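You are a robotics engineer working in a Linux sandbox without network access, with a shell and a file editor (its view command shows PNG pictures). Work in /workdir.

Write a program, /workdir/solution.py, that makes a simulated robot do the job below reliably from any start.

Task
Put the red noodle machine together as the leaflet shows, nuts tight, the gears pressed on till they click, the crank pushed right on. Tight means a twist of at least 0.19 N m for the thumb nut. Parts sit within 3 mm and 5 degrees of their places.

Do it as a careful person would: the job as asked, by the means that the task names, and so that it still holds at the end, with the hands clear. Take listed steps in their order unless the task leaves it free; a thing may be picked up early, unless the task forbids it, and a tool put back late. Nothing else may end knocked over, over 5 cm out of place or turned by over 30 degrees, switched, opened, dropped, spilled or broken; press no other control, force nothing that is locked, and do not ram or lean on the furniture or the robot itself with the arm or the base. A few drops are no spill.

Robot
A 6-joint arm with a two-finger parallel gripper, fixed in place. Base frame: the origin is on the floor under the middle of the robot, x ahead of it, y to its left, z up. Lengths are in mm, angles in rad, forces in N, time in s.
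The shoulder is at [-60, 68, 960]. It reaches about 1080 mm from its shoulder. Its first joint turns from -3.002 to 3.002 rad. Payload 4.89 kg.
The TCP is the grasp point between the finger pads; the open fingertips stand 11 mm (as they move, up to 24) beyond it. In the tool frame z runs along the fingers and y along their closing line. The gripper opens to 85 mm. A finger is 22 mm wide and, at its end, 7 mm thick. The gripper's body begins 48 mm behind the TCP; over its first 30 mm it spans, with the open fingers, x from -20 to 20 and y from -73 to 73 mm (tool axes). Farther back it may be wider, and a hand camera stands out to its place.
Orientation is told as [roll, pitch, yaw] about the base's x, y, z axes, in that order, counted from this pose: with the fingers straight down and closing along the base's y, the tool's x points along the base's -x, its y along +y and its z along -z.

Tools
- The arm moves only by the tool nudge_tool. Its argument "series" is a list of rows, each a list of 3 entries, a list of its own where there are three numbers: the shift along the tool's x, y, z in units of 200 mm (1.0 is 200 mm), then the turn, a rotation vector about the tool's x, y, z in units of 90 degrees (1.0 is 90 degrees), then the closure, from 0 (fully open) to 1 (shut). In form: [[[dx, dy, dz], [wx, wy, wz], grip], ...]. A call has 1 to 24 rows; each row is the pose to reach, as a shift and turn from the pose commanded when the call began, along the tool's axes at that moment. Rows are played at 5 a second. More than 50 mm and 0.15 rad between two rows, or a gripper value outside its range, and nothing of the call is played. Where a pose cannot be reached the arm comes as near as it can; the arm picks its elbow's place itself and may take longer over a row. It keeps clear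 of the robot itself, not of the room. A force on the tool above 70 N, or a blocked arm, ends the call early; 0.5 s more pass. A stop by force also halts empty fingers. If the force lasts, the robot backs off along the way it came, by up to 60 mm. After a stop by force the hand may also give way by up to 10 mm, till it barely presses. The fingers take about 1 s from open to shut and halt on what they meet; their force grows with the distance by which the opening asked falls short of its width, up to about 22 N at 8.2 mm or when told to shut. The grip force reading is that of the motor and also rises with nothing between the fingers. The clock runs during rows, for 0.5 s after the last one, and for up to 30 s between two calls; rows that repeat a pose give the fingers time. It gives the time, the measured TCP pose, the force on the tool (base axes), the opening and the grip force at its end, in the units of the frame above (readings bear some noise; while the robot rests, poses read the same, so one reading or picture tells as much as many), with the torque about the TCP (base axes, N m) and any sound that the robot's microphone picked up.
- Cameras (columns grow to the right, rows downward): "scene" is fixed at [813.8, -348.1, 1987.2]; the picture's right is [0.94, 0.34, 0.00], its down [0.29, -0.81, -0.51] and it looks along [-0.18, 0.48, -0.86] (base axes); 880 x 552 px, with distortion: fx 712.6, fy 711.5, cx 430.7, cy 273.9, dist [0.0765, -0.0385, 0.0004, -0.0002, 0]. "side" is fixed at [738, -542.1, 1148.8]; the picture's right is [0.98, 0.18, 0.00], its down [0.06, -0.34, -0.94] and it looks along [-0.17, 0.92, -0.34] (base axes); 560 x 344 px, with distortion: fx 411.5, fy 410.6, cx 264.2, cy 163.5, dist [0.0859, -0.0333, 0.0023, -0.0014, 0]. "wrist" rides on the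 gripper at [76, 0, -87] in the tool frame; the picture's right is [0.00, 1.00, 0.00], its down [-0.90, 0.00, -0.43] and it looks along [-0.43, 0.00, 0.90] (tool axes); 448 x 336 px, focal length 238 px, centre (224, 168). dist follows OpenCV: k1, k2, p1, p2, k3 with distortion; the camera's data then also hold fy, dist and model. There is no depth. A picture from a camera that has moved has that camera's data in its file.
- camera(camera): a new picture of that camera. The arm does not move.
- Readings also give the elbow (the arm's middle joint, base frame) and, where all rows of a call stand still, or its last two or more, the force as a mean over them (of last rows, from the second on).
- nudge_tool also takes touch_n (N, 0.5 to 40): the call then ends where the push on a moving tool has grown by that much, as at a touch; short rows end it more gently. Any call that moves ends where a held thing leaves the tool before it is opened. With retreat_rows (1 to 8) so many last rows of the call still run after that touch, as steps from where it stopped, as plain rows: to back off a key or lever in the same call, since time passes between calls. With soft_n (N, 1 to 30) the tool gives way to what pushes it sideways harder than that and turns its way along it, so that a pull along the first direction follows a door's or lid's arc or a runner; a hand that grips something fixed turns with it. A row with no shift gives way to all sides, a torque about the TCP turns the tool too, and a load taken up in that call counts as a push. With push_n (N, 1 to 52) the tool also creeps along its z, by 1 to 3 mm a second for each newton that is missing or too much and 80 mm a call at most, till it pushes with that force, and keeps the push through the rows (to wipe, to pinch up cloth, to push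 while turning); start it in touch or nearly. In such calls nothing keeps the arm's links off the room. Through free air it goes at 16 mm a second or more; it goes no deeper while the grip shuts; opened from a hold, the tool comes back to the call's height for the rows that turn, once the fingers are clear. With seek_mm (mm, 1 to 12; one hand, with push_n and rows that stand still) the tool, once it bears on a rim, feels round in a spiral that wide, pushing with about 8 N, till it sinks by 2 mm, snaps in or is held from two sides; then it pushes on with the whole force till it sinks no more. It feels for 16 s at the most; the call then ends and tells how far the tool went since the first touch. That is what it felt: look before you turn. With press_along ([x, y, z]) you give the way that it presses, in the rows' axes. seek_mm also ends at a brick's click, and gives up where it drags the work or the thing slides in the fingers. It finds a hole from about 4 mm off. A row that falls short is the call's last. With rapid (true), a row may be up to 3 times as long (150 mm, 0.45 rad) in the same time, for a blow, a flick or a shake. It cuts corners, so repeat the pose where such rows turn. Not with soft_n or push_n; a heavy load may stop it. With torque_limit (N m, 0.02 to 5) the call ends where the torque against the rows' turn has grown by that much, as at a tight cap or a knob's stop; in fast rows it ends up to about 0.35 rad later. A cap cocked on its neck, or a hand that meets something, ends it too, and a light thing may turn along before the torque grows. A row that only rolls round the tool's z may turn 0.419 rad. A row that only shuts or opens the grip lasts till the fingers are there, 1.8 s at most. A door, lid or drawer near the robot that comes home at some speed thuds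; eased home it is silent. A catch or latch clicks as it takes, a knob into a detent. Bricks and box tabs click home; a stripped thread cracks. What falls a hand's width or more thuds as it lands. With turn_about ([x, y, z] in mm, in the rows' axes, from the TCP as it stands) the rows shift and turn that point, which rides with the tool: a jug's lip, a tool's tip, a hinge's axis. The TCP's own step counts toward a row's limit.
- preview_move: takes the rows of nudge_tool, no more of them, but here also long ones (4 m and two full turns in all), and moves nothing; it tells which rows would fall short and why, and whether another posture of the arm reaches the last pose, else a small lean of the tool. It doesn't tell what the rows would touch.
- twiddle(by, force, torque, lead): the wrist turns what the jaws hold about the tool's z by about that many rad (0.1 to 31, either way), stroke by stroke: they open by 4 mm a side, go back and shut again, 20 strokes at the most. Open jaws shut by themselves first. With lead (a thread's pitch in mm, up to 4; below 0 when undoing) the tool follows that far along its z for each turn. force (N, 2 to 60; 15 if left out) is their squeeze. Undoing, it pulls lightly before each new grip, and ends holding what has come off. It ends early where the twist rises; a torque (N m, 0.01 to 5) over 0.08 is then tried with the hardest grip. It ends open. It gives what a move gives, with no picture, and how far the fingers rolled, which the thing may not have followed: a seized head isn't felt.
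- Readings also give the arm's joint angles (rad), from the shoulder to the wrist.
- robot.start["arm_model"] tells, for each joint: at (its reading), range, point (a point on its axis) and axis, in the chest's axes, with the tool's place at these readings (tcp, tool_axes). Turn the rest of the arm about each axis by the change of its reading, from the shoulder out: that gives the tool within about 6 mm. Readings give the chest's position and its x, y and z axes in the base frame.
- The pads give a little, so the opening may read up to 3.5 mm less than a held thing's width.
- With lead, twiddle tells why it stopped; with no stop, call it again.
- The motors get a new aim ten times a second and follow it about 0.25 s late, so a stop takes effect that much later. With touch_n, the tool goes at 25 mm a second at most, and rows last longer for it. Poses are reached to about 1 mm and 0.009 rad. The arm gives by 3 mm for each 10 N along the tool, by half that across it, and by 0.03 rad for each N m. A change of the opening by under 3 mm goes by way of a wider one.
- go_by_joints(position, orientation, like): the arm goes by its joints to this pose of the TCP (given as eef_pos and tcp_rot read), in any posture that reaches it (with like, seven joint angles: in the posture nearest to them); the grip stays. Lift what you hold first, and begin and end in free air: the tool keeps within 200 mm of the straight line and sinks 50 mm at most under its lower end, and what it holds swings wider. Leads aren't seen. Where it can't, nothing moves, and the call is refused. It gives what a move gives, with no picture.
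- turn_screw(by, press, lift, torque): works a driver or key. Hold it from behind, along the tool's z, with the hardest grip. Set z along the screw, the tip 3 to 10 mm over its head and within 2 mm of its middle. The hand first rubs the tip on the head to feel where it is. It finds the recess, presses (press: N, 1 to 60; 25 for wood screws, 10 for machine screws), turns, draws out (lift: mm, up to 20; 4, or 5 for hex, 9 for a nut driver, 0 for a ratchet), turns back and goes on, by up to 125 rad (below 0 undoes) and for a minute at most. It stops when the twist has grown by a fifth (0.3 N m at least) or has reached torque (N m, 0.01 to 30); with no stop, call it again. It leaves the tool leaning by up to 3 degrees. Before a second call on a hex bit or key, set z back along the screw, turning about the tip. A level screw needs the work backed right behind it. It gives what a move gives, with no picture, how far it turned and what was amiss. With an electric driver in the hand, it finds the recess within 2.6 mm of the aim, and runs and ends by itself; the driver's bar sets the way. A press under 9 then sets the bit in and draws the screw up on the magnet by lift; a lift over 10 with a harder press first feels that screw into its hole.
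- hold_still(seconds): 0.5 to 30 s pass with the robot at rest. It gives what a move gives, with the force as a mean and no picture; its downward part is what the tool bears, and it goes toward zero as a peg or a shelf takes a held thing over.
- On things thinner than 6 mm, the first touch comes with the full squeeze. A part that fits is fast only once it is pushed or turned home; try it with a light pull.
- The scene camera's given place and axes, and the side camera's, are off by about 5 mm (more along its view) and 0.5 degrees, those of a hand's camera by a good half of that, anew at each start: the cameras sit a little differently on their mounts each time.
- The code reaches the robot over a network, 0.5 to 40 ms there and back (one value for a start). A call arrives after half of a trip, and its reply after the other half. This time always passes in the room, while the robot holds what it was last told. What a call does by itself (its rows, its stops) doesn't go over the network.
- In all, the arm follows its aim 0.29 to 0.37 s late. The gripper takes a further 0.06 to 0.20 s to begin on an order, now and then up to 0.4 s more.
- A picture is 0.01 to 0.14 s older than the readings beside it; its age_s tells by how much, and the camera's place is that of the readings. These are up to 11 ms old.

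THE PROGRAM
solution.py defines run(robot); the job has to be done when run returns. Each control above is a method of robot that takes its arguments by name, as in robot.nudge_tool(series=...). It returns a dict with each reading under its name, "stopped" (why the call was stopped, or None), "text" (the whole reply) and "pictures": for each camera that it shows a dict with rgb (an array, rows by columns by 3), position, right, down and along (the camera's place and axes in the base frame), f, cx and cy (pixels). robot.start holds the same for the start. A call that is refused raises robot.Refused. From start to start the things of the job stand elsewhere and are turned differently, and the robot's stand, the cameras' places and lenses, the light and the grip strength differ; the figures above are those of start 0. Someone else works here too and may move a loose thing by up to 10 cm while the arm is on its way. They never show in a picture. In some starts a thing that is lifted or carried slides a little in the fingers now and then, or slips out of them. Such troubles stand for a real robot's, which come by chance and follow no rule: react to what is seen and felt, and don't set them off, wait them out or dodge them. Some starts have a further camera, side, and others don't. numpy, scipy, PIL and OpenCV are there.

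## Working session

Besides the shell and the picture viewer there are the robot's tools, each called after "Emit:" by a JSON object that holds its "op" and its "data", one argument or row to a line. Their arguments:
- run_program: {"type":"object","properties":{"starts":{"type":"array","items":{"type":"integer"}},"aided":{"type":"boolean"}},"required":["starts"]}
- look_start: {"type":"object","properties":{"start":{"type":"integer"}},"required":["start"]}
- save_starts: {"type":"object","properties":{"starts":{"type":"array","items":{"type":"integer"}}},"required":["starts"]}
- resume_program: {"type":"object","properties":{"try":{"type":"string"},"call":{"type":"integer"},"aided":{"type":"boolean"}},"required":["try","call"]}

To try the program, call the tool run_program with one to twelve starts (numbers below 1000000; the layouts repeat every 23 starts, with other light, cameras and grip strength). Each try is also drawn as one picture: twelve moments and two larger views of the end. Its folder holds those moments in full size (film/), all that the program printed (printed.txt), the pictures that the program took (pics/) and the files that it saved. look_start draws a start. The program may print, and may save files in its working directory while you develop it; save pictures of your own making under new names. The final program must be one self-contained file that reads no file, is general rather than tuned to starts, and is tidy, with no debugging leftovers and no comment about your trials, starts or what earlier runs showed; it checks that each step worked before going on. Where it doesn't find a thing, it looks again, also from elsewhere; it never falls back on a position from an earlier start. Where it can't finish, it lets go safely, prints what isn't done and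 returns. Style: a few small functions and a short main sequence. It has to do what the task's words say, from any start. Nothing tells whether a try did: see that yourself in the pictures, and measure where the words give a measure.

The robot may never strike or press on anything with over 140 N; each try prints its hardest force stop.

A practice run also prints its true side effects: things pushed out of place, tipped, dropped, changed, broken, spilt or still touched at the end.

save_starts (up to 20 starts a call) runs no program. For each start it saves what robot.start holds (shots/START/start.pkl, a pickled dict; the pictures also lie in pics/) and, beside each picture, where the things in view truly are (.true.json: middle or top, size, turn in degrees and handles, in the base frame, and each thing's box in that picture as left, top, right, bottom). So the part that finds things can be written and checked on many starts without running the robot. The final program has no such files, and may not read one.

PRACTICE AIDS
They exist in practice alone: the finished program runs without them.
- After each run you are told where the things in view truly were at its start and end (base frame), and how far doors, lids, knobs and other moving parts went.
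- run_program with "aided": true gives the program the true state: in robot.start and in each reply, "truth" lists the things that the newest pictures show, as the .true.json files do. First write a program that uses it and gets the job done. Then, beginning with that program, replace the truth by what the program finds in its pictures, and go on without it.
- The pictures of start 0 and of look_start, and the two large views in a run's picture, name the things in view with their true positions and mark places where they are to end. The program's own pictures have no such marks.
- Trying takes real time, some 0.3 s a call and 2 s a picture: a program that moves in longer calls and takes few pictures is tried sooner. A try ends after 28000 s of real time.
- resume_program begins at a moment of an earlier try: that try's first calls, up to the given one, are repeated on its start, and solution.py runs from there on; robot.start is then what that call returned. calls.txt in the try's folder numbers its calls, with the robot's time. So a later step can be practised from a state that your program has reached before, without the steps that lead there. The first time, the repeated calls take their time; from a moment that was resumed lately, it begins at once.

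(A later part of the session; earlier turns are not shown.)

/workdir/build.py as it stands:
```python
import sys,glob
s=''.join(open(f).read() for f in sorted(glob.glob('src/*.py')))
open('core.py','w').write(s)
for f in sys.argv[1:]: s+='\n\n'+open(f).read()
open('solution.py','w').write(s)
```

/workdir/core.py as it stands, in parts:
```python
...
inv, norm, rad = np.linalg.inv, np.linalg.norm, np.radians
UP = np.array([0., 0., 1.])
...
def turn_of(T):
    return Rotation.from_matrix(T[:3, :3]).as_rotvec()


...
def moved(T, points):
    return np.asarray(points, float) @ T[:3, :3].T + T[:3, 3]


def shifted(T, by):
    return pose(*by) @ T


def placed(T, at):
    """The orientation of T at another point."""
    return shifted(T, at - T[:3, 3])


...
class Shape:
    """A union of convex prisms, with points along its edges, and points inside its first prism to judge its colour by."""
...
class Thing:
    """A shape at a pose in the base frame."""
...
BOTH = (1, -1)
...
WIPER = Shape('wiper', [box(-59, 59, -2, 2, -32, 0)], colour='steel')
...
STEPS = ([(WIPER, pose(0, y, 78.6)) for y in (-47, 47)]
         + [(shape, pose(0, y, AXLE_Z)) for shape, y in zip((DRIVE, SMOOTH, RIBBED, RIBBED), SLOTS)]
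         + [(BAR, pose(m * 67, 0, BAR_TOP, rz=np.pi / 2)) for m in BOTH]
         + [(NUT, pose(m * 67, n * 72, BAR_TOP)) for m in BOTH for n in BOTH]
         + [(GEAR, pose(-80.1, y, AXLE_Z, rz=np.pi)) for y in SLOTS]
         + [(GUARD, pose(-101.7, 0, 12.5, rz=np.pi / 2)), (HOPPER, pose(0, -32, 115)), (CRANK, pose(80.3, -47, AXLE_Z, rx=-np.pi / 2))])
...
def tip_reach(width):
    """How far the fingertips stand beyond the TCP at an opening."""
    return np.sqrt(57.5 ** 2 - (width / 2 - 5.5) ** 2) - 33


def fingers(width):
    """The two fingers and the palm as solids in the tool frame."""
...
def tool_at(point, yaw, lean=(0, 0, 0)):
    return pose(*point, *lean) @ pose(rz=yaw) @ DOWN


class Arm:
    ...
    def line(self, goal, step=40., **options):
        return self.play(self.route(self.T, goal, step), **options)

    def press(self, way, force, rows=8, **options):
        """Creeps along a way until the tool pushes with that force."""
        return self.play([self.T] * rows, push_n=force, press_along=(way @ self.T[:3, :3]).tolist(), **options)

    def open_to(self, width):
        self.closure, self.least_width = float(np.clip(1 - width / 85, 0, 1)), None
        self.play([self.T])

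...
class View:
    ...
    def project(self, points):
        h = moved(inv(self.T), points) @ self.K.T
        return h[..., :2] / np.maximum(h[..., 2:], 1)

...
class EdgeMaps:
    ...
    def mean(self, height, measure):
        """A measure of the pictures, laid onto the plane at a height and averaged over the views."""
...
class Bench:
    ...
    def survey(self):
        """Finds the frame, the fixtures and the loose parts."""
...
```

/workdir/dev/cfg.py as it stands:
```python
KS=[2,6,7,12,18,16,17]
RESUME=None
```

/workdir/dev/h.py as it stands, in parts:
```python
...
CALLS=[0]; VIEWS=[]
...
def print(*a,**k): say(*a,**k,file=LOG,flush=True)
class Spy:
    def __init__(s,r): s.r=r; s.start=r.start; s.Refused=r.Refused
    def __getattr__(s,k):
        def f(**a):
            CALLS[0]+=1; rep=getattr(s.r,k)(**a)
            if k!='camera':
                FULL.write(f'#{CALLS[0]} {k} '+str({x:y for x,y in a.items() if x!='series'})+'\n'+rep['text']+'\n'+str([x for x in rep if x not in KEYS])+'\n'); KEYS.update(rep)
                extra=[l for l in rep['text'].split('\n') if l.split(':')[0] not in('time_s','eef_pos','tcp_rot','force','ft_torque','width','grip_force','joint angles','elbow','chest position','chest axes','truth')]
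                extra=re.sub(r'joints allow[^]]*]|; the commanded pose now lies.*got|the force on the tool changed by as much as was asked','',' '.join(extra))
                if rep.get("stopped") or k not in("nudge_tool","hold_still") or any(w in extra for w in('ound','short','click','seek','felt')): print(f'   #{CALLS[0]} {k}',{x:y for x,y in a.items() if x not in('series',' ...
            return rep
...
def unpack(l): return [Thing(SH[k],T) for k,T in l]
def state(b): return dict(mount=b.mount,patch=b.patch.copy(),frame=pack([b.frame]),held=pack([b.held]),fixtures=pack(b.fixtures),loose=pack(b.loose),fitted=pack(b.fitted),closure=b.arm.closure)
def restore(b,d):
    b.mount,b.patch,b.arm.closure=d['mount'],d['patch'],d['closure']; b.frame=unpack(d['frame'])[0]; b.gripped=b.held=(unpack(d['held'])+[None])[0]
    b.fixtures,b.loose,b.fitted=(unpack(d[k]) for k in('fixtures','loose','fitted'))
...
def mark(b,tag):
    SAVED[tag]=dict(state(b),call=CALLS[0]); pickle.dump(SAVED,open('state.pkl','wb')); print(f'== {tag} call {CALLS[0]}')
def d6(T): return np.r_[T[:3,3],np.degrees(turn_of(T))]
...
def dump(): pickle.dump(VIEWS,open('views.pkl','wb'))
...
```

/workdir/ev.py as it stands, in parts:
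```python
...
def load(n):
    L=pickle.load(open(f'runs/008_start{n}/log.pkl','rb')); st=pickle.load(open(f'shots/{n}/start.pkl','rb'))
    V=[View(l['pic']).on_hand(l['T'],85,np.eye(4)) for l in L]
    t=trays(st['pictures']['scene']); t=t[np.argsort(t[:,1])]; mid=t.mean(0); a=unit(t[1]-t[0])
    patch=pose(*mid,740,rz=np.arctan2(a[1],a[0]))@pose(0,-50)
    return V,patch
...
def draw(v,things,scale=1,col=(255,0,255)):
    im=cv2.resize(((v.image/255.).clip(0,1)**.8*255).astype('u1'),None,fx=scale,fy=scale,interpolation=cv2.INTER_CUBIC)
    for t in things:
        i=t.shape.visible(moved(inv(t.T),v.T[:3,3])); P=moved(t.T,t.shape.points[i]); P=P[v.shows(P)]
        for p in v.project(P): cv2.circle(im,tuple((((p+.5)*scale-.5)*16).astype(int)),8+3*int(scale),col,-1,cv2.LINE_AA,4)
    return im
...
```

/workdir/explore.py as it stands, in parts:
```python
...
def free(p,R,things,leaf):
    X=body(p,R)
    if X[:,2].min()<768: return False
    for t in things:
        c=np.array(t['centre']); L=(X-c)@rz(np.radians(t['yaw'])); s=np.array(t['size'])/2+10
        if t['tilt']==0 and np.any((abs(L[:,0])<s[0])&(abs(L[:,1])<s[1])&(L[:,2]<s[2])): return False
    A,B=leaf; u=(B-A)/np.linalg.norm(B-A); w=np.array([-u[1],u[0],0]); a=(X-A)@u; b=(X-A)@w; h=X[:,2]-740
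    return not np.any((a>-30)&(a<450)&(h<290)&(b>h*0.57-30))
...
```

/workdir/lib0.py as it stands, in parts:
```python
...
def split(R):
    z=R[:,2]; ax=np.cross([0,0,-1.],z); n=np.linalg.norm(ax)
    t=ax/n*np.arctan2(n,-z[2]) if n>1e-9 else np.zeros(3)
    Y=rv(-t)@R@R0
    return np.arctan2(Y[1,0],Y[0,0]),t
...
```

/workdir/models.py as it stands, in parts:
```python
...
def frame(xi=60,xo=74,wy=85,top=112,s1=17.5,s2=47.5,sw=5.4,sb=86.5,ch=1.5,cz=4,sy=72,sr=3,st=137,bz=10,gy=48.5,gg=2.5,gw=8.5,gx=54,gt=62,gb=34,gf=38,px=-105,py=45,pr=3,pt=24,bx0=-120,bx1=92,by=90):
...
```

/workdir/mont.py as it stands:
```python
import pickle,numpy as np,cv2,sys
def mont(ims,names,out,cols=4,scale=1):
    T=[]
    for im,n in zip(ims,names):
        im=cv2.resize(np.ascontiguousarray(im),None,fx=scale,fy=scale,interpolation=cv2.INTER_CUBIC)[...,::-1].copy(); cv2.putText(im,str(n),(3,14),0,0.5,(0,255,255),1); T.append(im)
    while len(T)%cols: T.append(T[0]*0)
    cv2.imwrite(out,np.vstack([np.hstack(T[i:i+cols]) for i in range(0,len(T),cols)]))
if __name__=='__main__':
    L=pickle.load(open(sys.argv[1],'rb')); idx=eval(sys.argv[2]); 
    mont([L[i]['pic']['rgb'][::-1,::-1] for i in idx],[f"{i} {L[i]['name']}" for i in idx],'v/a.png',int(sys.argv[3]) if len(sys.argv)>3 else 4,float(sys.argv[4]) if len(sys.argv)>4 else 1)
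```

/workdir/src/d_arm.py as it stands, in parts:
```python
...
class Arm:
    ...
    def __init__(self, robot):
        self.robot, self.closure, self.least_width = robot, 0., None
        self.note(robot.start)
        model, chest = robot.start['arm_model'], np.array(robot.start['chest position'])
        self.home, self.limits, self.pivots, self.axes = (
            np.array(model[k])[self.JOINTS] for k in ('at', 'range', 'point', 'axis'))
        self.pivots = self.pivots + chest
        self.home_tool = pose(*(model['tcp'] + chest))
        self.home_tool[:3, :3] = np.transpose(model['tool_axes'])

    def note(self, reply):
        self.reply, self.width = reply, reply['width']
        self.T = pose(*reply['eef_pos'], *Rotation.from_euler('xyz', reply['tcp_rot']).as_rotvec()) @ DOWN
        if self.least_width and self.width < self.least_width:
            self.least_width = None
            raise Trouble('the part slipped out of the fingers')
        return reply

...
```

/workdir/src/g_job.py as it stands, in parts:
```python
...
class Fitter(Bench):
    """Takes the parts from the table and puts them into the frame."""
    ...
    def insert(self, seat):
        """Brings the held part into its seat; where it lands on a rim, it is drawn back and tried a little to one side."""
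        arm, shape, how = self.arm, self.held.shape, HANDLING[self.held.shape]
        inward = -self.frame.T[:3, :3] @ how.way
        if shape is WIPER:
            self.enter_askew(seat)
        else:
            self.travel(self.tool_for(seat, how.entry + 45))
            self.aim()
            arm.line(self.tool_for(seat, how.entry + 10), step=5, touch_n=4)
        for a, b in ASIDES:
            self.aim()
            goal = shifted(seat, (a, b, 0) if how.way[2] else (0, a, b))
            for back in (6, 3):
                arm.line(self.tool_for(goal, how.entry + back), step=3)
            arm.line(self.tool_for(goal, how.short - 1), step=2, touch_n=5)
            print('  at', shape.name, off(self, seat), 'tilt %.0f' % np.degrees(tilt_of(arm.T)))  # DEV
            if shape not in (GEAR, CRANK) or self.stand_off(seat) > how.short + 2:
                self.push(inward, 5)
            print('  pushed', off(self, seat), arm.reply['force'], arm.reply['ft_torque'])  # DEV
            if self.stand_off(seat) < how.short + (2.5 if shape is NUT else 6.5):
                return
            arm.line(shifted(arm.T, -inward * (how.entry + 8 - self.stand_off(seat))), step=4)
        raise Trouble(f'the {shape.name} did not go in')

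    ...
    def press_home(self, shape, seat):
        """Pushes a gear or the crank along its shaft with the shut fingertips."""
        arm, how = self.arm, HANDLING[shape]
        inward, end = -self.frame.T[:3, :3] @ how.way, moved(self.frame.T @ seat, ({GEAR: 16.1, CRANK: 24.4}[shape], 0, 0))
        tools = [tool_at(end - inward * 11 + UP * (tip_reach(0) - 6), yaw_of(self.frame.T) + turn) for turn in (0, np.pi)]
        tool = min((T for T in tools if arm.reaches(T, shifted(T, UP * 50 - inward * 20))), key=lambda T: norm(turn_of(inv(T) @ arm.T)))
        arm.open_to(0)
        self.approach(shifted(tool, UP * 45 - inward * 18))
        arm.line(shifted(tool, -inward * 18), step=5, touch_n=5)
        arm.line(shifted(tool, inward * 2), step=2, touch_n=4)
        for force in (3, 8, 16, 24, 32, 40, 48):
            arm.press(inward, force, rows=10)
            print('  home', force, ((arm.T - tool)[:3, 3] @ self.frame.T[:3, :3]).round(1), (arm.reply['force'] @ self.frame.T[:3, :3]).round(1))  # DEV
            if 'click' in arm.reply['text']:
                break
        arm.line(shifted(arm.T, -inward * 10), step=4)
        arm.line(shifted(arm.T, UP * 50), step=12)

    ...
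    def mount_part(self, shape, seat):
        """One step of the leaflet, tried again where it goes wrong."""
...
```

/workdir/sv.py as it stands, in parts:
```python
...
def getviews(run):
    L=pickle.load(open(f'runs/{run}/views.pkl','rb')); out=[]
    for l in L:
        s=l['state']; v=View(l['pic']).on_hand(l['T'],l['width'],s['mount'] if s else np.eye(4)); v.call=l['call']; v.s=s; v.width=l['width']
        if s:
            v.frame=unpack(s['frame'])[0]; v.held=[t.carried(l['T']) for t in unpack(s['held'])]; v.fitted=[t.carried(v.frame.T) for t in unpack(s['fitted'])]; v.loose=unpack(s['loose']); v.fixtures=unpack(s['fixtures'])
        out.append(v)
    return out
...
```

```bash
cd /workdir; for n in 14 7; do sed -n '/^== 8 /,$p' runs/014_start$n/log.txt | cut -c1-150 | head -48; grep -i -B0 "click\|sound" runs/014_start$n/full.txt | head; grep "^\['" runs/014_start$n/full.txt; done
```

```text
== 8 call 160
   confirm gear [-0.5 -0.8  1.6] z 26.5 0.38 0.41 [-0.1 -0.1 -0. ]
   confirm gear [-0.   0.  -0.3] z 26.1 0.31 0.41 [ 0.  -0.1 -0. ]
   #179 held [-0. -0. -0.  0.  0. -0.] 4 [-1.6  0.   2.6 -0.   0.4  0. ] 12 w17.9
== 3h call 179
   #182 held [-0.  0. -0.  0.  0.  0.] 7 [-1.5  0.   2.7 -0.   0.4  0. ] 13 w17.9
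      frame [0.4 0.3 0. ] 0.64
   #185 held [-0. -0. -0.  0.  0. -0.] 4 [-1.5  0.1  2.7 -0.   0.4  0. ] 11 w17.9
      frame [-0.3  0.  -0.1] 0.60
  at gear [-4.6  0.6  0.3 -0.3 -0.1 -0.1] tilt 1
  pushed [-4.6  0.6  0.3 -0.3 -0.1 -0.1] [-0.7, 0.7, 0.1] [-0.03, -0.01, 0.0]
  home 3 [ 1.4 -0.3 -0.1] [-3.4 -0.5  0.1]
  home 8 [ 1.6 -0.5 -0. ] [-7.9  0.4  0.2]
  home 16 [ 1.8 -0.2  0.6] [-17.9  -1.5   0.2]
  home 24 [ 1.9 -0.3  0.9] [-24.4  -0.8  -0.3]
  home 32 [ 6.  -1.8  0.8] [-29.8 -10.3  -0.6]
  home 40 [24.6 -2.5  1.3] [-25.7  -9.3   0.8]
  home 48 [52.5 -3.   1.7] [-25.9 -11.   -2.1]
      frame [-0.9  0.1 -0.4] 0.07
  inspect [0. 0. 0.] 0.00
== 13 call 205
   confirm crank [-0.2  0.2 -1. ] z 13.1 0.59 0.62 [-0.1 -0.1  0. ]
   confirm crank [-0.   0.1  0.4] z 13.8 0.57 0.61 [-0.1 -0.2 -0. ]
   #222 held [-0.1 -0.  -0.  -0.1  0.   0.2] 24 [-0.6 -0.   0.4 -0.1  0.3  0.2] 32 w20.0
== 4h call 222
   #226 held [-0.1 -0.  -0.1 -0.   0.   0.1] 22 [-0.2 -0.  -0.2 -0.   0.3  0.1] 29 w20.0
      frame [0.3 2.7 0.5] 0.05
   #227 nudge_tool {'touch_n': 4} F [ 2.2 -2.   4.8] w 20.0 |  stopped in row 3: 
   #229 held [-0.  -0.  -0.   0.1  0.   0. ] 25 [-0.4 -0.   0.3  0.   0.3 -0.1] 29 w20.0
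      frame [0.4 0.4 0.3] 0.06
   #232 nudge_tool {'touch_n': 5} F [0.5 1.7 1.2] w 20.0 |  stopped in row 2: 
  at crank [27.3 -3.5  5.1 -0.3 -0.4 -0.2] tilt 1
  pushed [27.2 -3.6  5.  -0.4 -0.6 -0.2] [-0.5, 6.7, 0.7] [0.04, -0.06, -0.05]
   #236 held [-0.  0. -0. -0. -0.  0.] -5 [-0.2 -0.   0.  -0.  -3.5  0. ] 1 w20.0
      frame [-0.5  1.4  0.3] 0.07
   #239 nudge_tool {'touch_n': 5} F [ 3.8  0.  -1.4] w 20.0 |  stopped in row 1: 
  at crank [28.5 -3.1  5.5 -0.7  0.2 -0.1] tilt 1
  pushed [28.2 -2.8  5.3 -0.7 -0.1 -0.2] [2.0, 7.3, -0.4] [0.07, -0.02, -0.07]
   #243 held [-0.  -0.  -0.  -0.1 -0.   0.1] -2 [-2.7 -0.   2.9 -0.  -0.3  0. ] 3 w20.0
      frame [0.1 1.2 0.3] 0.05
   #246 nudge_tool {'touch_n': 5} F [2.1 1.2 0.6] w 20.0 |  stopped in row 3: 
  at crank [28.3 -3.3  4.9  0.1 -0.5 -0.3] tilt 1
  pushed [28.3 -3.4  4.8  0.1 -0.6 -0.1] [1.0, 4.5, 0.5] [0.03, -0.02, 0.02]
   #250 held [-0.  -0.  -0.  -0.1 -0.   0.1] -2 [-2.7  0.   2.7  0.  -0.2 -0.1] 5 w20.0
      frame [-0.1  0.6 -0.1] 0.07
   #253 nudge_tool {'touch_n': 5} F [2.5 1.9 1. ] w 20.0 |  stopped in row 3: 
  at crank [28.2 -3.3  5.  -0.6 -0.3 -0.1] tilt 1
  pushed [28.1 -3.3  5.  -0.5 -0.6 -0.2] [-1.2, 6.6, 0.2] [0.08, -0.03, -0.07]
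['stopped', 'text', 'time_s', 'eef_pos', 'tcp_rot', 'force', 'ft_torque', 'width', 'grip_force', 'joint angles', 'elbow', "joints allow a turn about the tool's z of", 'chest position', 'chest axes', 'pictures']
['mean force']
['heard']
['stopped in row 3']
['stopped in row 2']
['stopped in row 1']
== 8 call 164
   confirm gear [-0.4 -1.   1.9] z 26.9 0.48 0.45 [ 0.  0. -0.]
   confirm gear [-0.1  0.1 -0.3] z 26.7 0.42 0.40 [-0.4  0.1 -0. ]
   #182 held [-0. -0.  0. -0.  0. -0.] 2 [-1.7 -0.1  2.6  0.   0.1 -0.1] 11 w18.0
== 3h call 182
   #185 held [-0. -0. -0. -0.  0. -0.] -0 [-2.1 -0.1  2.9  0.  -0.3 -0. ] 14 w18.0
      frame [0.2 0.2 0. ] 0.68
   #188 held [-0.  0.  0. -0.  0.  0.] -3 [-2.  -0.   2.9  0.  -0.1 -0. ] 7 w18.0
      frame [ 0.1  0.4 -0. ] 0.61
  at gear [-3.3  0.3  0.9  0.   0.2  0.2] tilt 0
  pushed [-3.3  0.3  0.9  0.   0.2  0.2] [1.6, 0.5, 3.1] [-0.04, 0.02, 0.01]
  home 3 [1.7 1.7 0.3] [-2.7 -0.   1. ]
  home 8 [1.8 1.8 0.4] [-8.8  0.1 -0.3]
  home 16 [1.9 1.3 0.4] [-15.1   2.1   0.5]
  home 24 [2.2 1.6 0.5] [-25.9   1.4   0. ]
  home 32 [ 5.6 -0.7  0.8] [-30.4  -4.1   0.8]
  home 40 [17.3 -2.   0.9] [-28.7  -9.5   1.9]
  home 48 [38.9 -2.7  0.7] [-32.3 -10.4  -0.2]
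      frame [1.6 1.  1.8] 0.14
  inspect [0. 0. 0.] 0.00
== 13 call 208
   confirm crank [ 4.4 -1.3  0.8] z 14.6 0.16 0.18 [-0.4  0.3  0. ]
the crank is not where it was; trying again
   confirm crank [ 0.3  0.6 -0.2] z 14.0 0.54 0.58 [-0.1 -0.  -0. ]
   confirm crank [-0.  -0.  -0.2] z 13.9 0.54 0.55 [-0.2 -0.  -0. ]
   #248 held [-0.1 -0.  -0.1 -0.  -0.   0.2] 15 [-0.8 -0.1  0.4 -0.   0.6  0.1] 35 w20.1
== 4h call 248
   #251 held [ 0.  -0.   0.  -0.1  0.   0.1] 38 [ 0.2 -0.  -0.2 -0.1  0.1  0.1] 38 w20.1
      frame [0.5 0.8 0.3] 0.09
   #252 nudge_tool {'touch_n': 4} F [-1.1 -0.7 -1.4] w 20.1 |  stopped in row 5: 
   #254 held [ 0.1  0.   0.   0.   0.  -0.1] 31 [ 0.2  0.  -0.  -0.   0.2 -0. ] 33 w20.1
      frame [0.7 0.6 2.3] 0.15
the part slipped out of the fingers; trying again
   confirm crank [0.6 0.8 0. ] z 13.8 0.57 0.55 [ 0. -0.  0.]
   #282 nudge_tool {'touch_n': 6} F [ 0.3  0.3 -0.9] w 25.5 |  stopped in row 5: 
the fingers met something at the crank; trying again
   confirm crank [ 0.3  0.1 -0.6] z 14.2 0.61 0.62 [ 0.  -0.1  0. ]
   #295 nudge_tool {'touch_n': 6} F [-0.1 -0.1  1.8] w 25.1 |  stopped in row 4: 
the fingers met something at the crank; trying again
   confirm crank [ 0.  -0.1  0. ] z 14.9 0.65 0.64 [ 0.1 -0.1  0. ]
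   confirm crank [ 0.  -0.  -0.5] z 14.3 0.55 0.47 [-0.3 -0.1  0. ]
   #314 held [ 0.  -0.1 -0.  -0.   0.   0.4] 39 [ 0.4 -0.1 -0.6 -0.  -0.2  0.4] 49 w20.1
== 4h call 314
   #317 held [ 0.  -0.1 -0.   0.1  0.   0.2] 49 [ 0.3 -0.  -0.4 -0.  -0.1  0.1] 55 w20.1
      frame [-1.1  1.2  0.4] 0.17
   #320 held [ 0.  -0.1 -0.   0.1  0.   0.1] 56 [ 0.2 -0.  -0.3 -0.  -0.1 -0. ] 58 w20.1
      frame [ 2.6 -1.2  0.3] 0.28
   #323 nudge_tool {'touch_n': 5} F [ 0.4 -0.5  0.5] w 20.1 |  stopped in row 4: 
['stopped', 'text', 'time_s', 'eef_pos', 'tcp_rot', 'force', 'ft_torque', 'width', 'grip_force', 'joint angles', 'elbow', "joints allow a turn about the tool's z of", 'chest position', 'chest axes', 'pictures']
['mean force']
['stopped in row 20']
['stopped in row 6']
['heard']
['stopped in row 5']
['stopped in row 4']
```

```bash
cd /workdir; for n in 14 7; do awk '/^#/{c=$0} /^heard/{print c; print $0}' runs/014_start$n/full.txt | cut -c1-150; done; awk '/^#19[0-4] /{p=1} /^#195 /{p=0} p' runs/014_start14/full.txt | grep -v "joint\|elbow\|chest\|^\[" | cut -c1-120; grep -c heard runs/013*/log.txt;  sed -n '/== 4h call 248/,/#282/p' runs/014_start7/log.txt | head -0; awk '/^#25[4-7] /{p=1} /^#258 /{p=0} p' runs/014_start7/full.txt | grep -v "joint\|elbow\|chest\|^\[" | cut -c1-150
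```

```text
#194 nudge_tool {'touch_n': 4}
heard: snap
#197 nudge_tool {'touch_n': 4}
heard: snap
#190 nudge_tool {}
time_s: 301.5
eef_pos: [758.0, -174.3, 905.5]
tcp_rot: [0.009, 0.007, -1.285]
force: [-1.0, -0.4, 0.5]
ft_torque: [0.03, 0.0, -0.02]
width: 23.0
grip_force: 0.0
#191 nudge_tool {}
time_s: 302.8
eef_pos: [758.1, -174.3, 905.6]
tcp_rot: [0.009, 0.007, -1.285]
force: [0.5, 0.4, -0.5]
mean force: [0.22, -0.04, 0.01]
ft_torque: [-0.01, -0.02, 0.03]
width: 0.0
grip_force: 15.9
#192 nudge_tool {}
time_s: 303.7
eef_pos: [766.0, -195.9, 896.8]
tcp_rot: [-0.002, 0.002, -1.276]
force: [0.7, -0.4, 0.1]
ft_torque: [0.0, 0.01, 0.0]
width: 0.0
grip_force: 16.9
#193 nudge_tool {'touch_n': 5}
time_s: 306.1
eef_pos: [763.9, -195.4, 852.0]
tcp_rot: [0.0, -0.003, -1.283]
force: [0.3, -0.2, -0.1]
ft_torque: [-0.02, -0.01, -0.01]
width: 0.0
grip_force: 16.3
#194 nudge_tool {'touch_n': 4}
time_s: 308.8
eef_pos: [760.2, -176.7, 852.2]
tcp_rot: [0.0, -0.005, -1.283]
force: [-0.2, -2.0, 0.4]
ft_torque: [-0.01, 0.0, 0.01]
width: 0.0
grip_force: 11.4
heard: snap
runs/013_start0/log.txt:0
runs/013_start14/log.txt:0
runs/013_start2/log.txt:0
runs/013_start7/log.txt:0
#255 nudge_tool {}
time_s: 394.9
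eef_pos: [459.8, -402.6, 854.4]
tcp_rot: [-0.016, -0.026, -2.298]
force: [-11.7, -6.4, 1.3]
ft_torque: [-0.11, 0.29, -0.04]
width: 18.6
grip_force: 24.5
#256 nudge_tool {}
time_s: 396.2
eef_pos: [464.6, -397.9, 855.5]
tcp_rot: [0.002, -0.014, -2.285]
force: [-4.5, -4.5, -2.6]
ft_torque: [-0.21, 0.15, 0.02]
width: 9.6
grip_force: 25.4
#257 nudge_tool {}
time_s: 397.7
eef_pos: [464.5, -398.0, 855.2]
tcp_rot: [0.002, -0.014, -2.285]
force: [0.0, -0.8, -0.2]
mean force: [-0.01, 0.06, -0.1]
ft_torque: [0.0, 0.01, 0.0]
width: 17.6
grip_force: 0.0
```

```bash
cd /workdir
cat > mk.py <<'E'
"""python3 mk.py dev/x.py 'KS' [run tag]...: builds a dev solution, optionally resuming from marked states"""
import sys,pickle,subprocess
R={}
for run,t in zip(sys.argv[3::2],sys.argv[4::2]):
    S=pickle.load(open(f'runs/{run}/state.pkl','rb')); d=S[int(t) if t.isdigit() else t]
    tm=[float(l.split()[1]) for l in open(f'runs/{run}/calls.txt') if l.split()[0]==str(d['call'])][0]; R[tm]=d; print(run,'call',d['call'],tm)
open('dev/cfg.py','w').write(f'KS={sys.argv[2]}\nRESUMES=pickle.loads({pickle.dumps(R)!r})\n')
subprocess.run(['python3','build.py','dev/h.py','dev/cfg.py']+sys.argv[1].split(','))
E
cat > dev/x1.py <<'E'
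def off(b,seat): return (d6(inv(b.frame.T)@b.arm.T@b.held.T@inv(placed(seat,np.zeros(3))))-np.r_[seat[:3,3],0,0,0]).round(1)
def run(robot):
    R=RESUMES[min(RESUMES,key=lambda t:abs(t-robot.start.get('time_s',0)))] if RESUMES else None
    b=Fitter(Spy(robot,R))
    try:
        if R: restore(b,R); CALLS[0]=R['call']
        else: b.survey(); mark(b,0)
        for k in KS:
            b.mount_part(*STEPS[k]); mark(b,k+1)
    except Trouble as t: print('TROUBLE',t); say('TROUBLE',t,len(b.fitted))
    finally: dump()
E
python3 - <<'E'
import pickle
s=open('dev/h.py').read()
ex=pickle.load(open('shots/0/start.pkl','rb'))
s=s.replace("def __init__(s,r): s.r=r; s.start=r.start; s.Refused=r.Refused","""def __init__(s,r,R=None):
        s.r=r; s.start=r.start; s.Refused=r.Refused
        if R: s.start={**r.start,**r.hold_still(seconds=.5)}; R['call']+=1""")
s=s.replace("('ound','short','click','seek','felt')","('heard','short','seek','felt')")
s=s.replace("b.gripped=b.held=(unpack(d['held'])+[None])[0]","b.held=(unpack(d['held'])+[None])[0]; b.arm.least_width=b.held and 1.5")
open('dev/h.py','w').write(s)
s=open('src/d_arm.py').read()
s=s.replace("self.robot, self.closure, self.least_width = robot, 0., None","self.robot, self.closure, self.least_width, self.heard = robot, 0., None, ''")
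s=s.replace("        self.reply, self.width = reply, reply['width']\n","        self.reply, self.width = reply, reply['width']\n        self.heard += str(reply.get('heard', ''))\n")
open('src/d_arm.py','w').write(s)
s=open('src/g_job.py').read()
s=s.replace("for force in (3, 8, 16, 24, 32, 40, 48):","for force in (4, 8, 14, 18):")
s=s.replace("            if 'click' in arm.reply['text']:\n","            if 'snap' in arm.heard:\n")
s=s.replace("        inward = -self.frame.T[:3, :3] @ how.way\n        if shape is WIPER:","        inward, arm.heard = -self.frame.T[:3, :3] @ how.way, ''\n        if shape is WIPER:")
open('src/g_job.py','w').write(s)
E
python3 mk.py dev/x1.py "[12,18,16,17]" 014_start14 8 014_start7 8
```

```text
014_start14 call 160 256.6
014_start7 call 164 256.4
```

Emit:
{"op": "resume_program", "data": {
  "try": "014_start14",
  "call": 160
}}

```text
start 14: the program ran to its end; ended at 475 s after 146 calls; force stops 0; side effects: none; picture: runs/015_start14/film.png
truly, at the start (base frame, mm): machine frame middle [689.0, -104.0, 808.0], turned 107.0 degrees; roller wiper middle [739.0, 206.0, 762.0], turned -88.0 degrees; roller wiper middle [773.0, 208.0, 762.0], turned -88.0 degrees; drive roller middle [649.0, 198.0, 764.0], turned 2.0 degrees; smooth roller middle [555.0, 206.0, 764.0], turned 2.0 degrees; ribbed roller middle [696.0, 211.0, 764.0], turned 2.0 degrees; ribbed roller middle [602.0, 207.0, 764.0], turned 2.0 degrees; bearing bar middle [652.0, -497.0, 762.0], turned 93.0 degrees; bearing bar middle [730.0, -368.0, 762.0], turned -90.0 degrees; hopper middle [828.0, 210.0, 764.0], turned -88.0 degrees; gear guard middle [675.0, -625.0, 791.0], turned 65.0 degrees; crank middle [831.0, -500.0, 754.0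], turned 0.0 degrees; gear middle [642.0, -429.0, 765.0], turned -168.0 degrees; gear middle [687.0, -429.0, 765.0], turned -170.0 degrees; gear middle [732.0, -429.0, 765.0], turned -172.0 degrees; gear middle [777.0, -429.0, 765.0], turned -173.0 degrees
truly, at the end (base frame, mm): machine frame middle [689.0, -104.0, 808.0], turned 107.0 degrees; roller wiper middle [739.0, 206.0, 762.0], turned -88.0 degrees; roller wiper middle [773.0, 208.0, 762.0], turned -88.0 degrees; drive roller middle [728.0, -72.0, 834.0], turned -163.0 degrees; smooth roller middle [555.0, 206.0, 764.0], turned 2.0 degrees; ribbed roller middle [696.0, 211.0, 764.0], turned 2.0 degrees; ribbed roller middle [602.0, 207.0, 764.0], turned 2.0 degrees; bearing bar middle [664.0, -25.0, 857.0], turned 107.0 degrees; bearing bar middle [703.0, -153.0, 857.0], turned 106.0 degrees; hopper middle [714.0, -80.0, 874.0], turned 107.0 degrees; gear guard middle [713.0, -185.0, 805.0], turned 107.0 degrees; crank middle [697.0, 34.0, 804.0], turned -67.0 degrees; gear middle [642.0, -429.0, 765.0], turned -171.0 degrees; gear middle [687.0, -429.0, 765.0], turned -172.0 degrees; gear middle [732.0, -429.0, 765.0], turned -173.0 degrees; gear middle [754.0, -158.0, 834.0], turned -163.0 degrees
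```

```bash
cd /workdir; cat runs/015_start14/log.txt | cut -c1-150; python3 -c "
from PIL import Image
im=Image.open('runs/015_start14/film.png'); print(im.size)"
```

```text
   confirm gear [-0.4 -0.8  0.9] z 25.8 0.39 0.44 [-0. -0. -0.]
   confirm gear [-0.1 -0.   0.2] z 25.9 0.33 0.44 [-0.  0. -0.]
   #180 held [-0.  0. -0. -0.  0.  0.] 3 [-1.7 -0.   2.6  0.   0.6 -0. ] 10 w17.9
== 3h call 180
   #184 held [-0.  0. -0. -0.  0.  0.] 5 [-0.5  0.1  0.3 -0.  -0.   0. ] 10 w17.9
      frame [ 0.  -0.2  0. ] 0.65
   #187 held [-0. -0.  0.  0.  0. -0.] 2 [-1.6  0.   2.7 -0.   0.4  0. ] 7 w17.9
      frame [-0.2  0.1 -0. ] 0.62
  at gear [-3.9  0.5  0.5  0.  -0.   0.1] tilt 0
  pushed [-3.9  0.5  0.5  0.  -0.   0.1] [-0.6, -0.6, 0.7] [0.04, 0.0, 0.0]
   #196 nudge_tool {'touch_n': 4} F [-0.3 -1.7 -0.5] w 0.0 |  heard: snap stopped in row 11: 
  home 4 [1.6 0.6 1.3] [-3.4  0.4  1. ]
      frame [0.1 0.1 0. ] 0.59
  inspect [ 1.3  0.  -0.8] 0.61
== 13 call 201
   confirm crank [-0.3  0.1 -0.4] z 13.8 0.54 0.57 [-0.1 -0.1 -0. ]
   confirm crank [-0.1  0.2  0.6] z 14.8 0.52 0.57 [ 0.  -0.1 -0. ]
   #218 held [-0.  -0.  -0.  -0.1  0.   0.1] 22 [-1.6  0.   2.6 -0.1  0.4  0.1] 28 w20.0
== 4h call 218
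   #222 held [-0.1 -0.  -0.1 -0.1  0.   0.2] 18 [-0.7 -0.1  0.4 -0.   0.   0.1] 31 w20.0
      frame [ 0.3  0.1 -0. ] 0.69
   #225 held [-0.  -0.1 -0.  -0.   0.   0.1] 27 [-0.5 -0.1  0.4  0.   0.2  0. ] 31 w20.0
      frame [0.2 0.3 0. ] 0.59
  at crank [ 7.3 -0.7  0.8  0.  -0.2 -0.1] tilt 0
  pushed [ 7.3 -0.7  0.8  0.  -0.2 -0.1] [-1.3, 0.2, -1.0] [0.0, -0.08, 0.0]
   #234 nudge_tool {'touch_n': 4} F [-0.4  0.8 -0.3] w 0.0 |  stopped in row 11: 
  home 4 [ 0.5 -0.1 -0.9] [ 4.  -0.5  1. ]
  home 8 [ 0.4 -0.3 -0.9] [ 6.8 -0.3  0.8]
  home 14 [ 0.2 -0.3 -0.8] [12.5 -0.6  1. ]
  home 18 [ 0.2 -0.4 -0.8] [17.   1.5  1.5]
      frame [0.1 0.2 0. ] 0.64
  inspect [-1.5 -0.1 -0. ] 0.13
== 19 call 242
   confirm guard [-0.2  0.7  0.2] z -0.6 0.74 0.70 [-0. -0. -0.]
   confirm guard [ 0.   0.1 -0. ] z -0.6 0.71 0.67 [0.  0.1 0. ]
   #260 held [ 0.  -0.  -0.   0.2  0.  -0. ] 127 [-0.5 -0.  -0.1  0.2  0.4 -0.1] 127 w21.3
== 5h call 260
   #263 held [ 0. -0. -0.  0. -0.  0.] 119 [-0.6 -0.  -0.  -0.   0.4  0. ] 121 w21.3
      frame [ 0.4 -0.1  0.1] 0.59
   #266 held [ 0.  -0.1 -0.  -0.  -0.   0.1] 109 [ 0.2 -0.1  0.2 -0.1 -0.3  0.1] 112 w21.3
      frame [0.5 0.  0. ] 0.61
   #269 nudge_tool {'touch_n': 5} F [-0.1 -1.5 -0.5] w 21.3 |  stopped in row 10: 
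  at guard [ 0.8  0.3  6.4  0.1 -0.3  0.3] tilt 0
  pushed [ 0.7  0.3  6.4  0.1 -0.3  0.4] [0.6, -0.6, 4.0] [0.11, 0.06, -0.02]
      frame [-0.2 -0.2  0. ] 0.54
  inspect [ 0.7 -0.4  0.4] 0.69
== 17 call 274
   confirm hopper [-0.4  0.3 -0.3] z 3.3 0.75 0.77 [-0.2  0.   0. ]
   confirm hopper [ 0.3 -0.   0.4] z 3.8 0.63 0.68 [ 0.2 -0.3 -0. ]
   #291 held [-0.1 -0.1 -0.  -0.  -0.1 -0.2] 206 [-0.2 -0.1  0.  -0.  -0.3 -0.2] 213 w47.3
== 6h call 291
   #295 held [-0.1 -0.  -0.   0.1 -0.1  0. ] 200 [-0.1 -0.  -0.   0.1 -0.4  0. ] 206 w47.3
      frame [ 0.7  0.1 -0. ] 0.56
   #298 held [ 0.  0.  0.  0. -0.  0.] 214 [ 0.   0.   0.1  0.  -0.2  0. ] 217 w47.3
      frame [ 0.5 -0.1  0.1] 0.59
  at hopper [ 0.1  1.  -0.8  0.3  0.3  0.3] tilt 0
  pushed [ 0.   0.9 -1.3  0.1  0.2  0.3] [0.8, -2.0, 4.0] [0.04, -0.02, 0.0]
      frame [ 0.8  0.2 -0. ] 0.53
  inspect [ 0.4  0.7 -1.3] 0.73
== 18 call 306
(1280, 1000)
```

View /workdir/runs/015_start14/film.png

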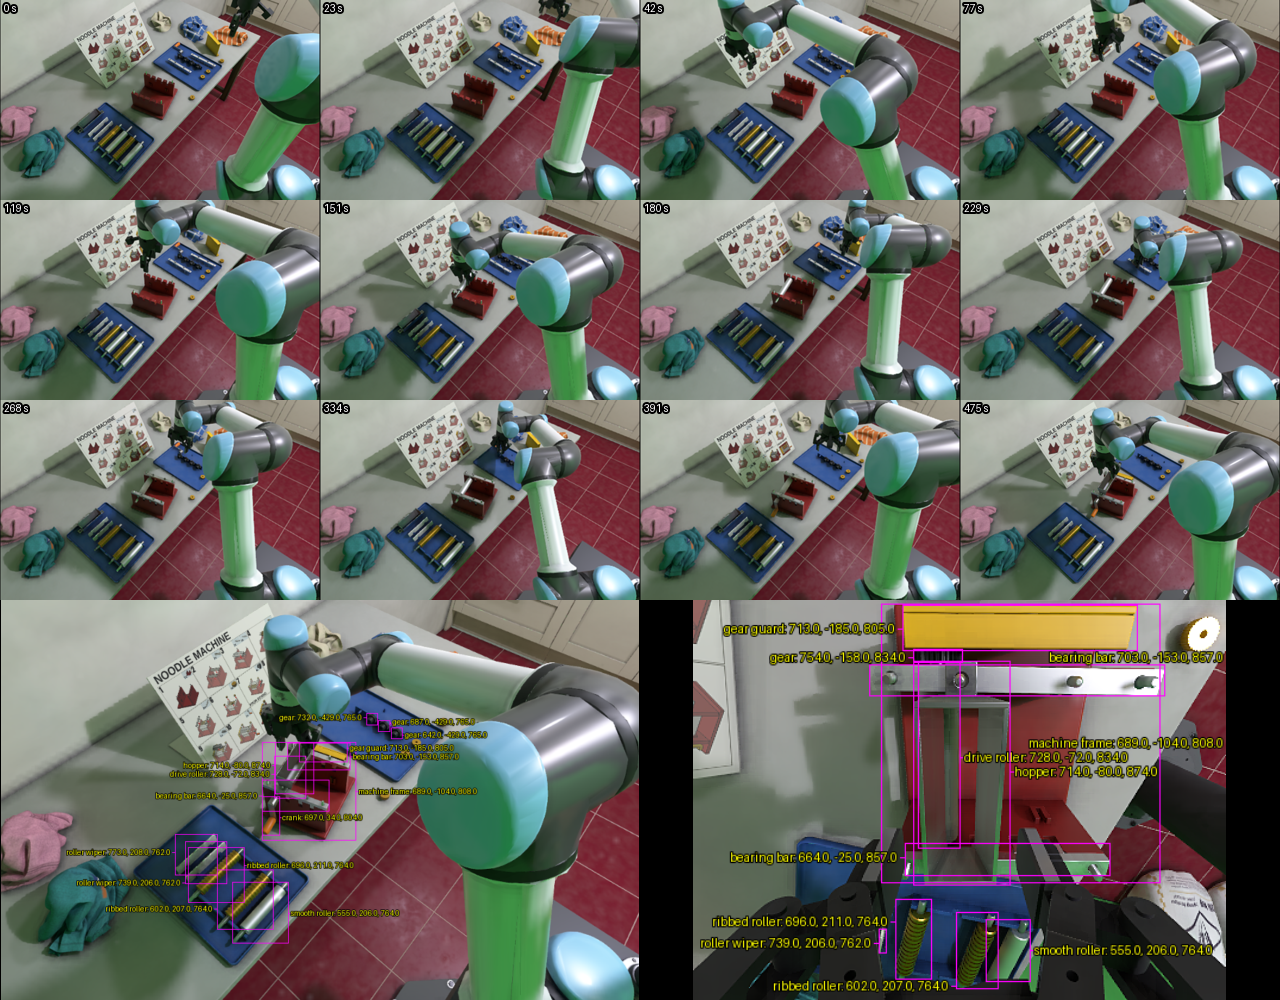

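```bash
cd /workdir; cat > t20.py <<'E'
from sv import *
np.set_printoptions(precision=1,suppress=True,linewidth=170)
V=getviews('015_start14'); ims=[]
for c in (266,):
    v=min(V,key=lambda v:abs(v.call-c)); print(v.call,(inv(v.frame.T)@v.tool)[:3], (inv(v.frame.T)@v.held[0].T)[:3,3])
    v.free[:]=1
    for th in ([],[Thing(Shape('f',fingers(v.width),gap=1),v.tool)]):
        ims.append(draw(v,th,3)[::-1,::-1][0:720,330:1130])
mont(ims,[0,1],'v/a.png',2,1)
E
python3 t20.py
```

```text
266 [[  0.   -1.   -0.  -94.5]
 [ -1.   -0.   -0.   -0.7]
 [  0.    0.   -1.  164.2]] [-102.    -0.1   41.4]
```

View /workdir/v/a.png

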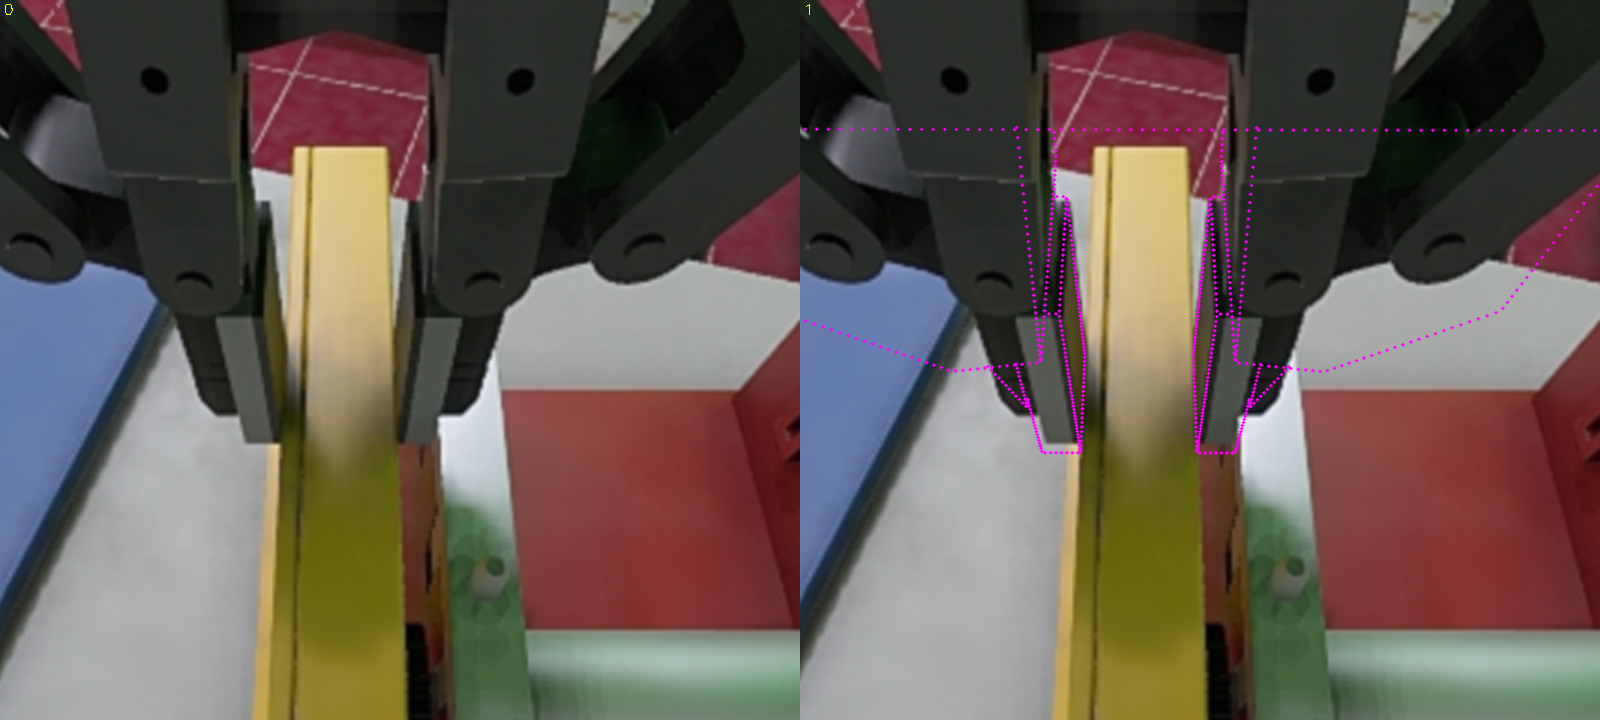

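```bash
cd /workdir; cat > t21.py <<'E'
from sv import *
np.set_printoptions(precision=1,suppress=True,linewidth=170)
for run in ('013_start0','013_start2','013_start7','013_start14'):
    V=[v for v in getviews(run) if v.s and v.call>70]; print(run,'mount',V[0].s['mount'][:3,3],np.degrees(turn_of(V[0].s['mount'])).round(2))
    for lo,hi in ((0,1),(3,12),(13,23),(24,34),(35,48),(80,90)):
        vs=[v for v in V if lo<=v.width<=hi][:12]
        if not vs: continue
        rows=[]
        for v in vs:
            w=v.width/2; tip=tip_reach(v.width); zs=np.arange(-6,4,.2)
            P=np.array([[(11,m*(w+t),tip+z) for m in BOTH for t in (2.5,3.5,4.5)] for z in zs])
            pr=cv2.remap(v.image,v.project(moved(v.tool,P)).astype('f4'),None,cv2.INTER_CUBIC)
            g=norm(pr[2:]-pr[:-2],axis=2).mean(1); rows.append(g)
        print('  w',lo,hi,len(vs),'edge at %.1f'%zs[1:-1][np.mean(rows,0).argmax()],end=';')
    print()
E
python3 t21.py
```

```text
013_start0 mount [-0.  -1.5  7. ] [-0.1  0.1  0. ]
  w 3 12 9 edge at -3.8;  w 13 23 10 edge at -4.8;  w 24 34 12 edge at -4.0;  w 35 48 6 edge at -4.2;  w 80 90 12 edge at -4.4;
013_start2 mount [-1.7  0.3 -2. ] [-0.  0.  0.]
  w 3 12 8 edge at -3.6;  w 13 23 10 edge at -3.8;  w 24 34 12 edge at -3.4;  w 35 48 7 edge at -3.6;  w 80 90 12 edge at -3.6;
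013_start7 mount [2.  0.5 3.9] [ 0.1 -0.2 -0.1]
  w 3 12 8 edge at -3.8;  w 13 23 10 edge at -4.0;  w 24 34 12 edge at -4.2;  w 35 48 8 edge at -4.0;  w 80 90 12 edge at -3.6;
013_start14 mount [-0.3  2.2 -2.4] [ 0.1 -0.1 -0. ]
  w 0 1 4 edge at -4.0;  w 3 12 12 edge at -4.0;  w 13 23 12 edge at -3.6;  w 24 34 12 edge at -3.8;  w 35 48 9 edge at -3.8;  w 80 90 12 edge at -3.6;
```

```bash
cd /workdir; cat > dev/x3.py <<'E'
def run(robot):
    b=Fitter(Spy(robot)); arm=b.arm
    for xy,ws in (((690,450),(0,26,84)),((563,315),(0,))):
        arm.line(tool_at((*xy,950),rad(-138+180)))
        for w in ws:
            arm.open_to(w); arm.line(tool_at((*xy,790),rad(-138+180))); arm.line(tool_at((*xy,745),rad(-138+180)),step=2,touch_n=3)
            for f in (3,3,8):
                arm.press(-UP,f,rows=12); say(xy,arm.width,f,arm.T[2,3].round(1),arm.reply['force'])
        arm.line(shifted(arm.T,UP*200))
E
python3 mk.py dev/x3.py "[]"; python3 - <<'E'
import pickle
for r in ('013_start0','013_start2','013_start7','013_start14'):
    S=pickle.load(open(f'/workdir/runs/{r}/state.pkl','rb')); print(S[0]['frame'][0][1][2,3])
E
```

```text
740.2326121585571
739.9309619013792
740.201848108269
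740.2259138858773
```

Emit:
{"op": "run_program", "data": {
  "starts": [0],
  "aided": true
}}

```text
start 0: the program ran to its end; ended at 73 s after 28 calls; force stops 0; side effects: none; picture: runs/016_start0/film.png
truly, at the start (base frame, mm): machine frame middle [575.0, 326.0, 808.0], turned -138.0 degrees; roller wiper middle [384.0, 668.0, 762.0], turned -45.0 degrees; roller wiper middle [408.0, 692.0, 762.0], turned -45.0 degrees; drive roller middle [324.0, 602.0, 764.0], turned 45.0 degrees; smooth roller middle [249.0, 544.0, 764.0], turned 45.0 degrees; ribbed roller middle [349.0, 643.0, 764.0], turned 45.0 degrees; ribbed roller middle [282.0, 577.0, 764.0], turned 45.0 degrees; bearing bar middle [935.0, 383.0, 758.0], turned -12.0 degrees; bearing bar middle [776.0, 256.0, 762.0], turned -45.0 degrees; hopper middle [580.0, 554.0, 760.0], turned 148.0 degrees; gear guard middle [795.0, 83.0, 795.0], turned -38.0 degrees; crank middle [941.0, 234.0, 754.0], turned 45.0 degrees; gear middle [758.0, 150.0, 765.0], turned -100.0 degrees; gear middle [789.0, 182.0, 765.0], turned -99.0 degrees; gear middle [821.0, 214.0, 765.0], turned -98.0 degrees; gear middle [853.0, 246.0, 765.0], turned -97.0 degrees
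truly, at the end (base frame, mm): machine frame middle [575.0, 326.0, 808.0], turned -138.0 degrees; roller wiper middle [384.0, 668.0, 762.0], turned -45.0 degrees; roller wiper middle [408.0, 692.0, 762.0], turned -45.0 degrees; drive roller middle [324.0, 602.0, 764.0], turned 45.0 degrees; smooth roller middle [249.0, 544.0, 764.0], turned 45.0 degrees; ribbed roller middle [349.0, 643.0, 764.0], turned 45.0 degrees; ribbed roller middle [282.0, 577.0, 764.0], turned 45.0 degrees; bearing bar middle [935.0, 383.0, 758.0], turned -12.0 degrees; bearing bar middle [776.0, 256.0, 762.0], turned -45.0 degrees; hopper middle [580.0, 554.0, 760.0], turned 148.0 degrees; gear guard middle [795.0, 83.0, 795.0], turned -38.0 degrees; crank middle [941.0, 234.0, 754.0], turned 45.0 degrees; gear middle [758.0, 150.0, 765.0], turned -100.0 degrees; gear middle [789.0, 182.0, 765.0], turned -99.0 degrees; gear middle [821.0, 214.0, 765.0], turned -98.0 degrees; gear middle [853.0, 246.0, 765.0], turned -97.0 degrees
(690, 450) 0.0 3 763.9 [-0.4, -0.1, 3.2]
(690, 450) 0.0 3 763.9 [-1.0, 0.1, 2.8]
(690, 450) 0.0 8 763.8 [-2.1, -0.8, 8.9]
(690, 450) 25.9 3 763.9 [-0.6, 0.1, 5.2]
(690, 450) 25.9 3 763.9 [-1.0, -0.6, 4.2]
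(690, 450) 25.9 8 763.9 [-2.3, -0.9, 8.5]
(690, 450) 84.8 3 750.9 [-0.3, 0.1, 2.1]
(690, 450) 84.8 3 750.9 [-0.2, -0.8, 2.0]
(690, 450) 84.8 8 750.7 [1.4, 0.6, 8.6]
(563, 315) 0.0 3 777.9 [-0.2, 0.2, 2.2]
(563, 315) 0.0 3 777.9 [-0.5, 0.5, 1.7]
(563, 315) 0.0 8 777.8 [-2.1, -0.7, 7.7]
```

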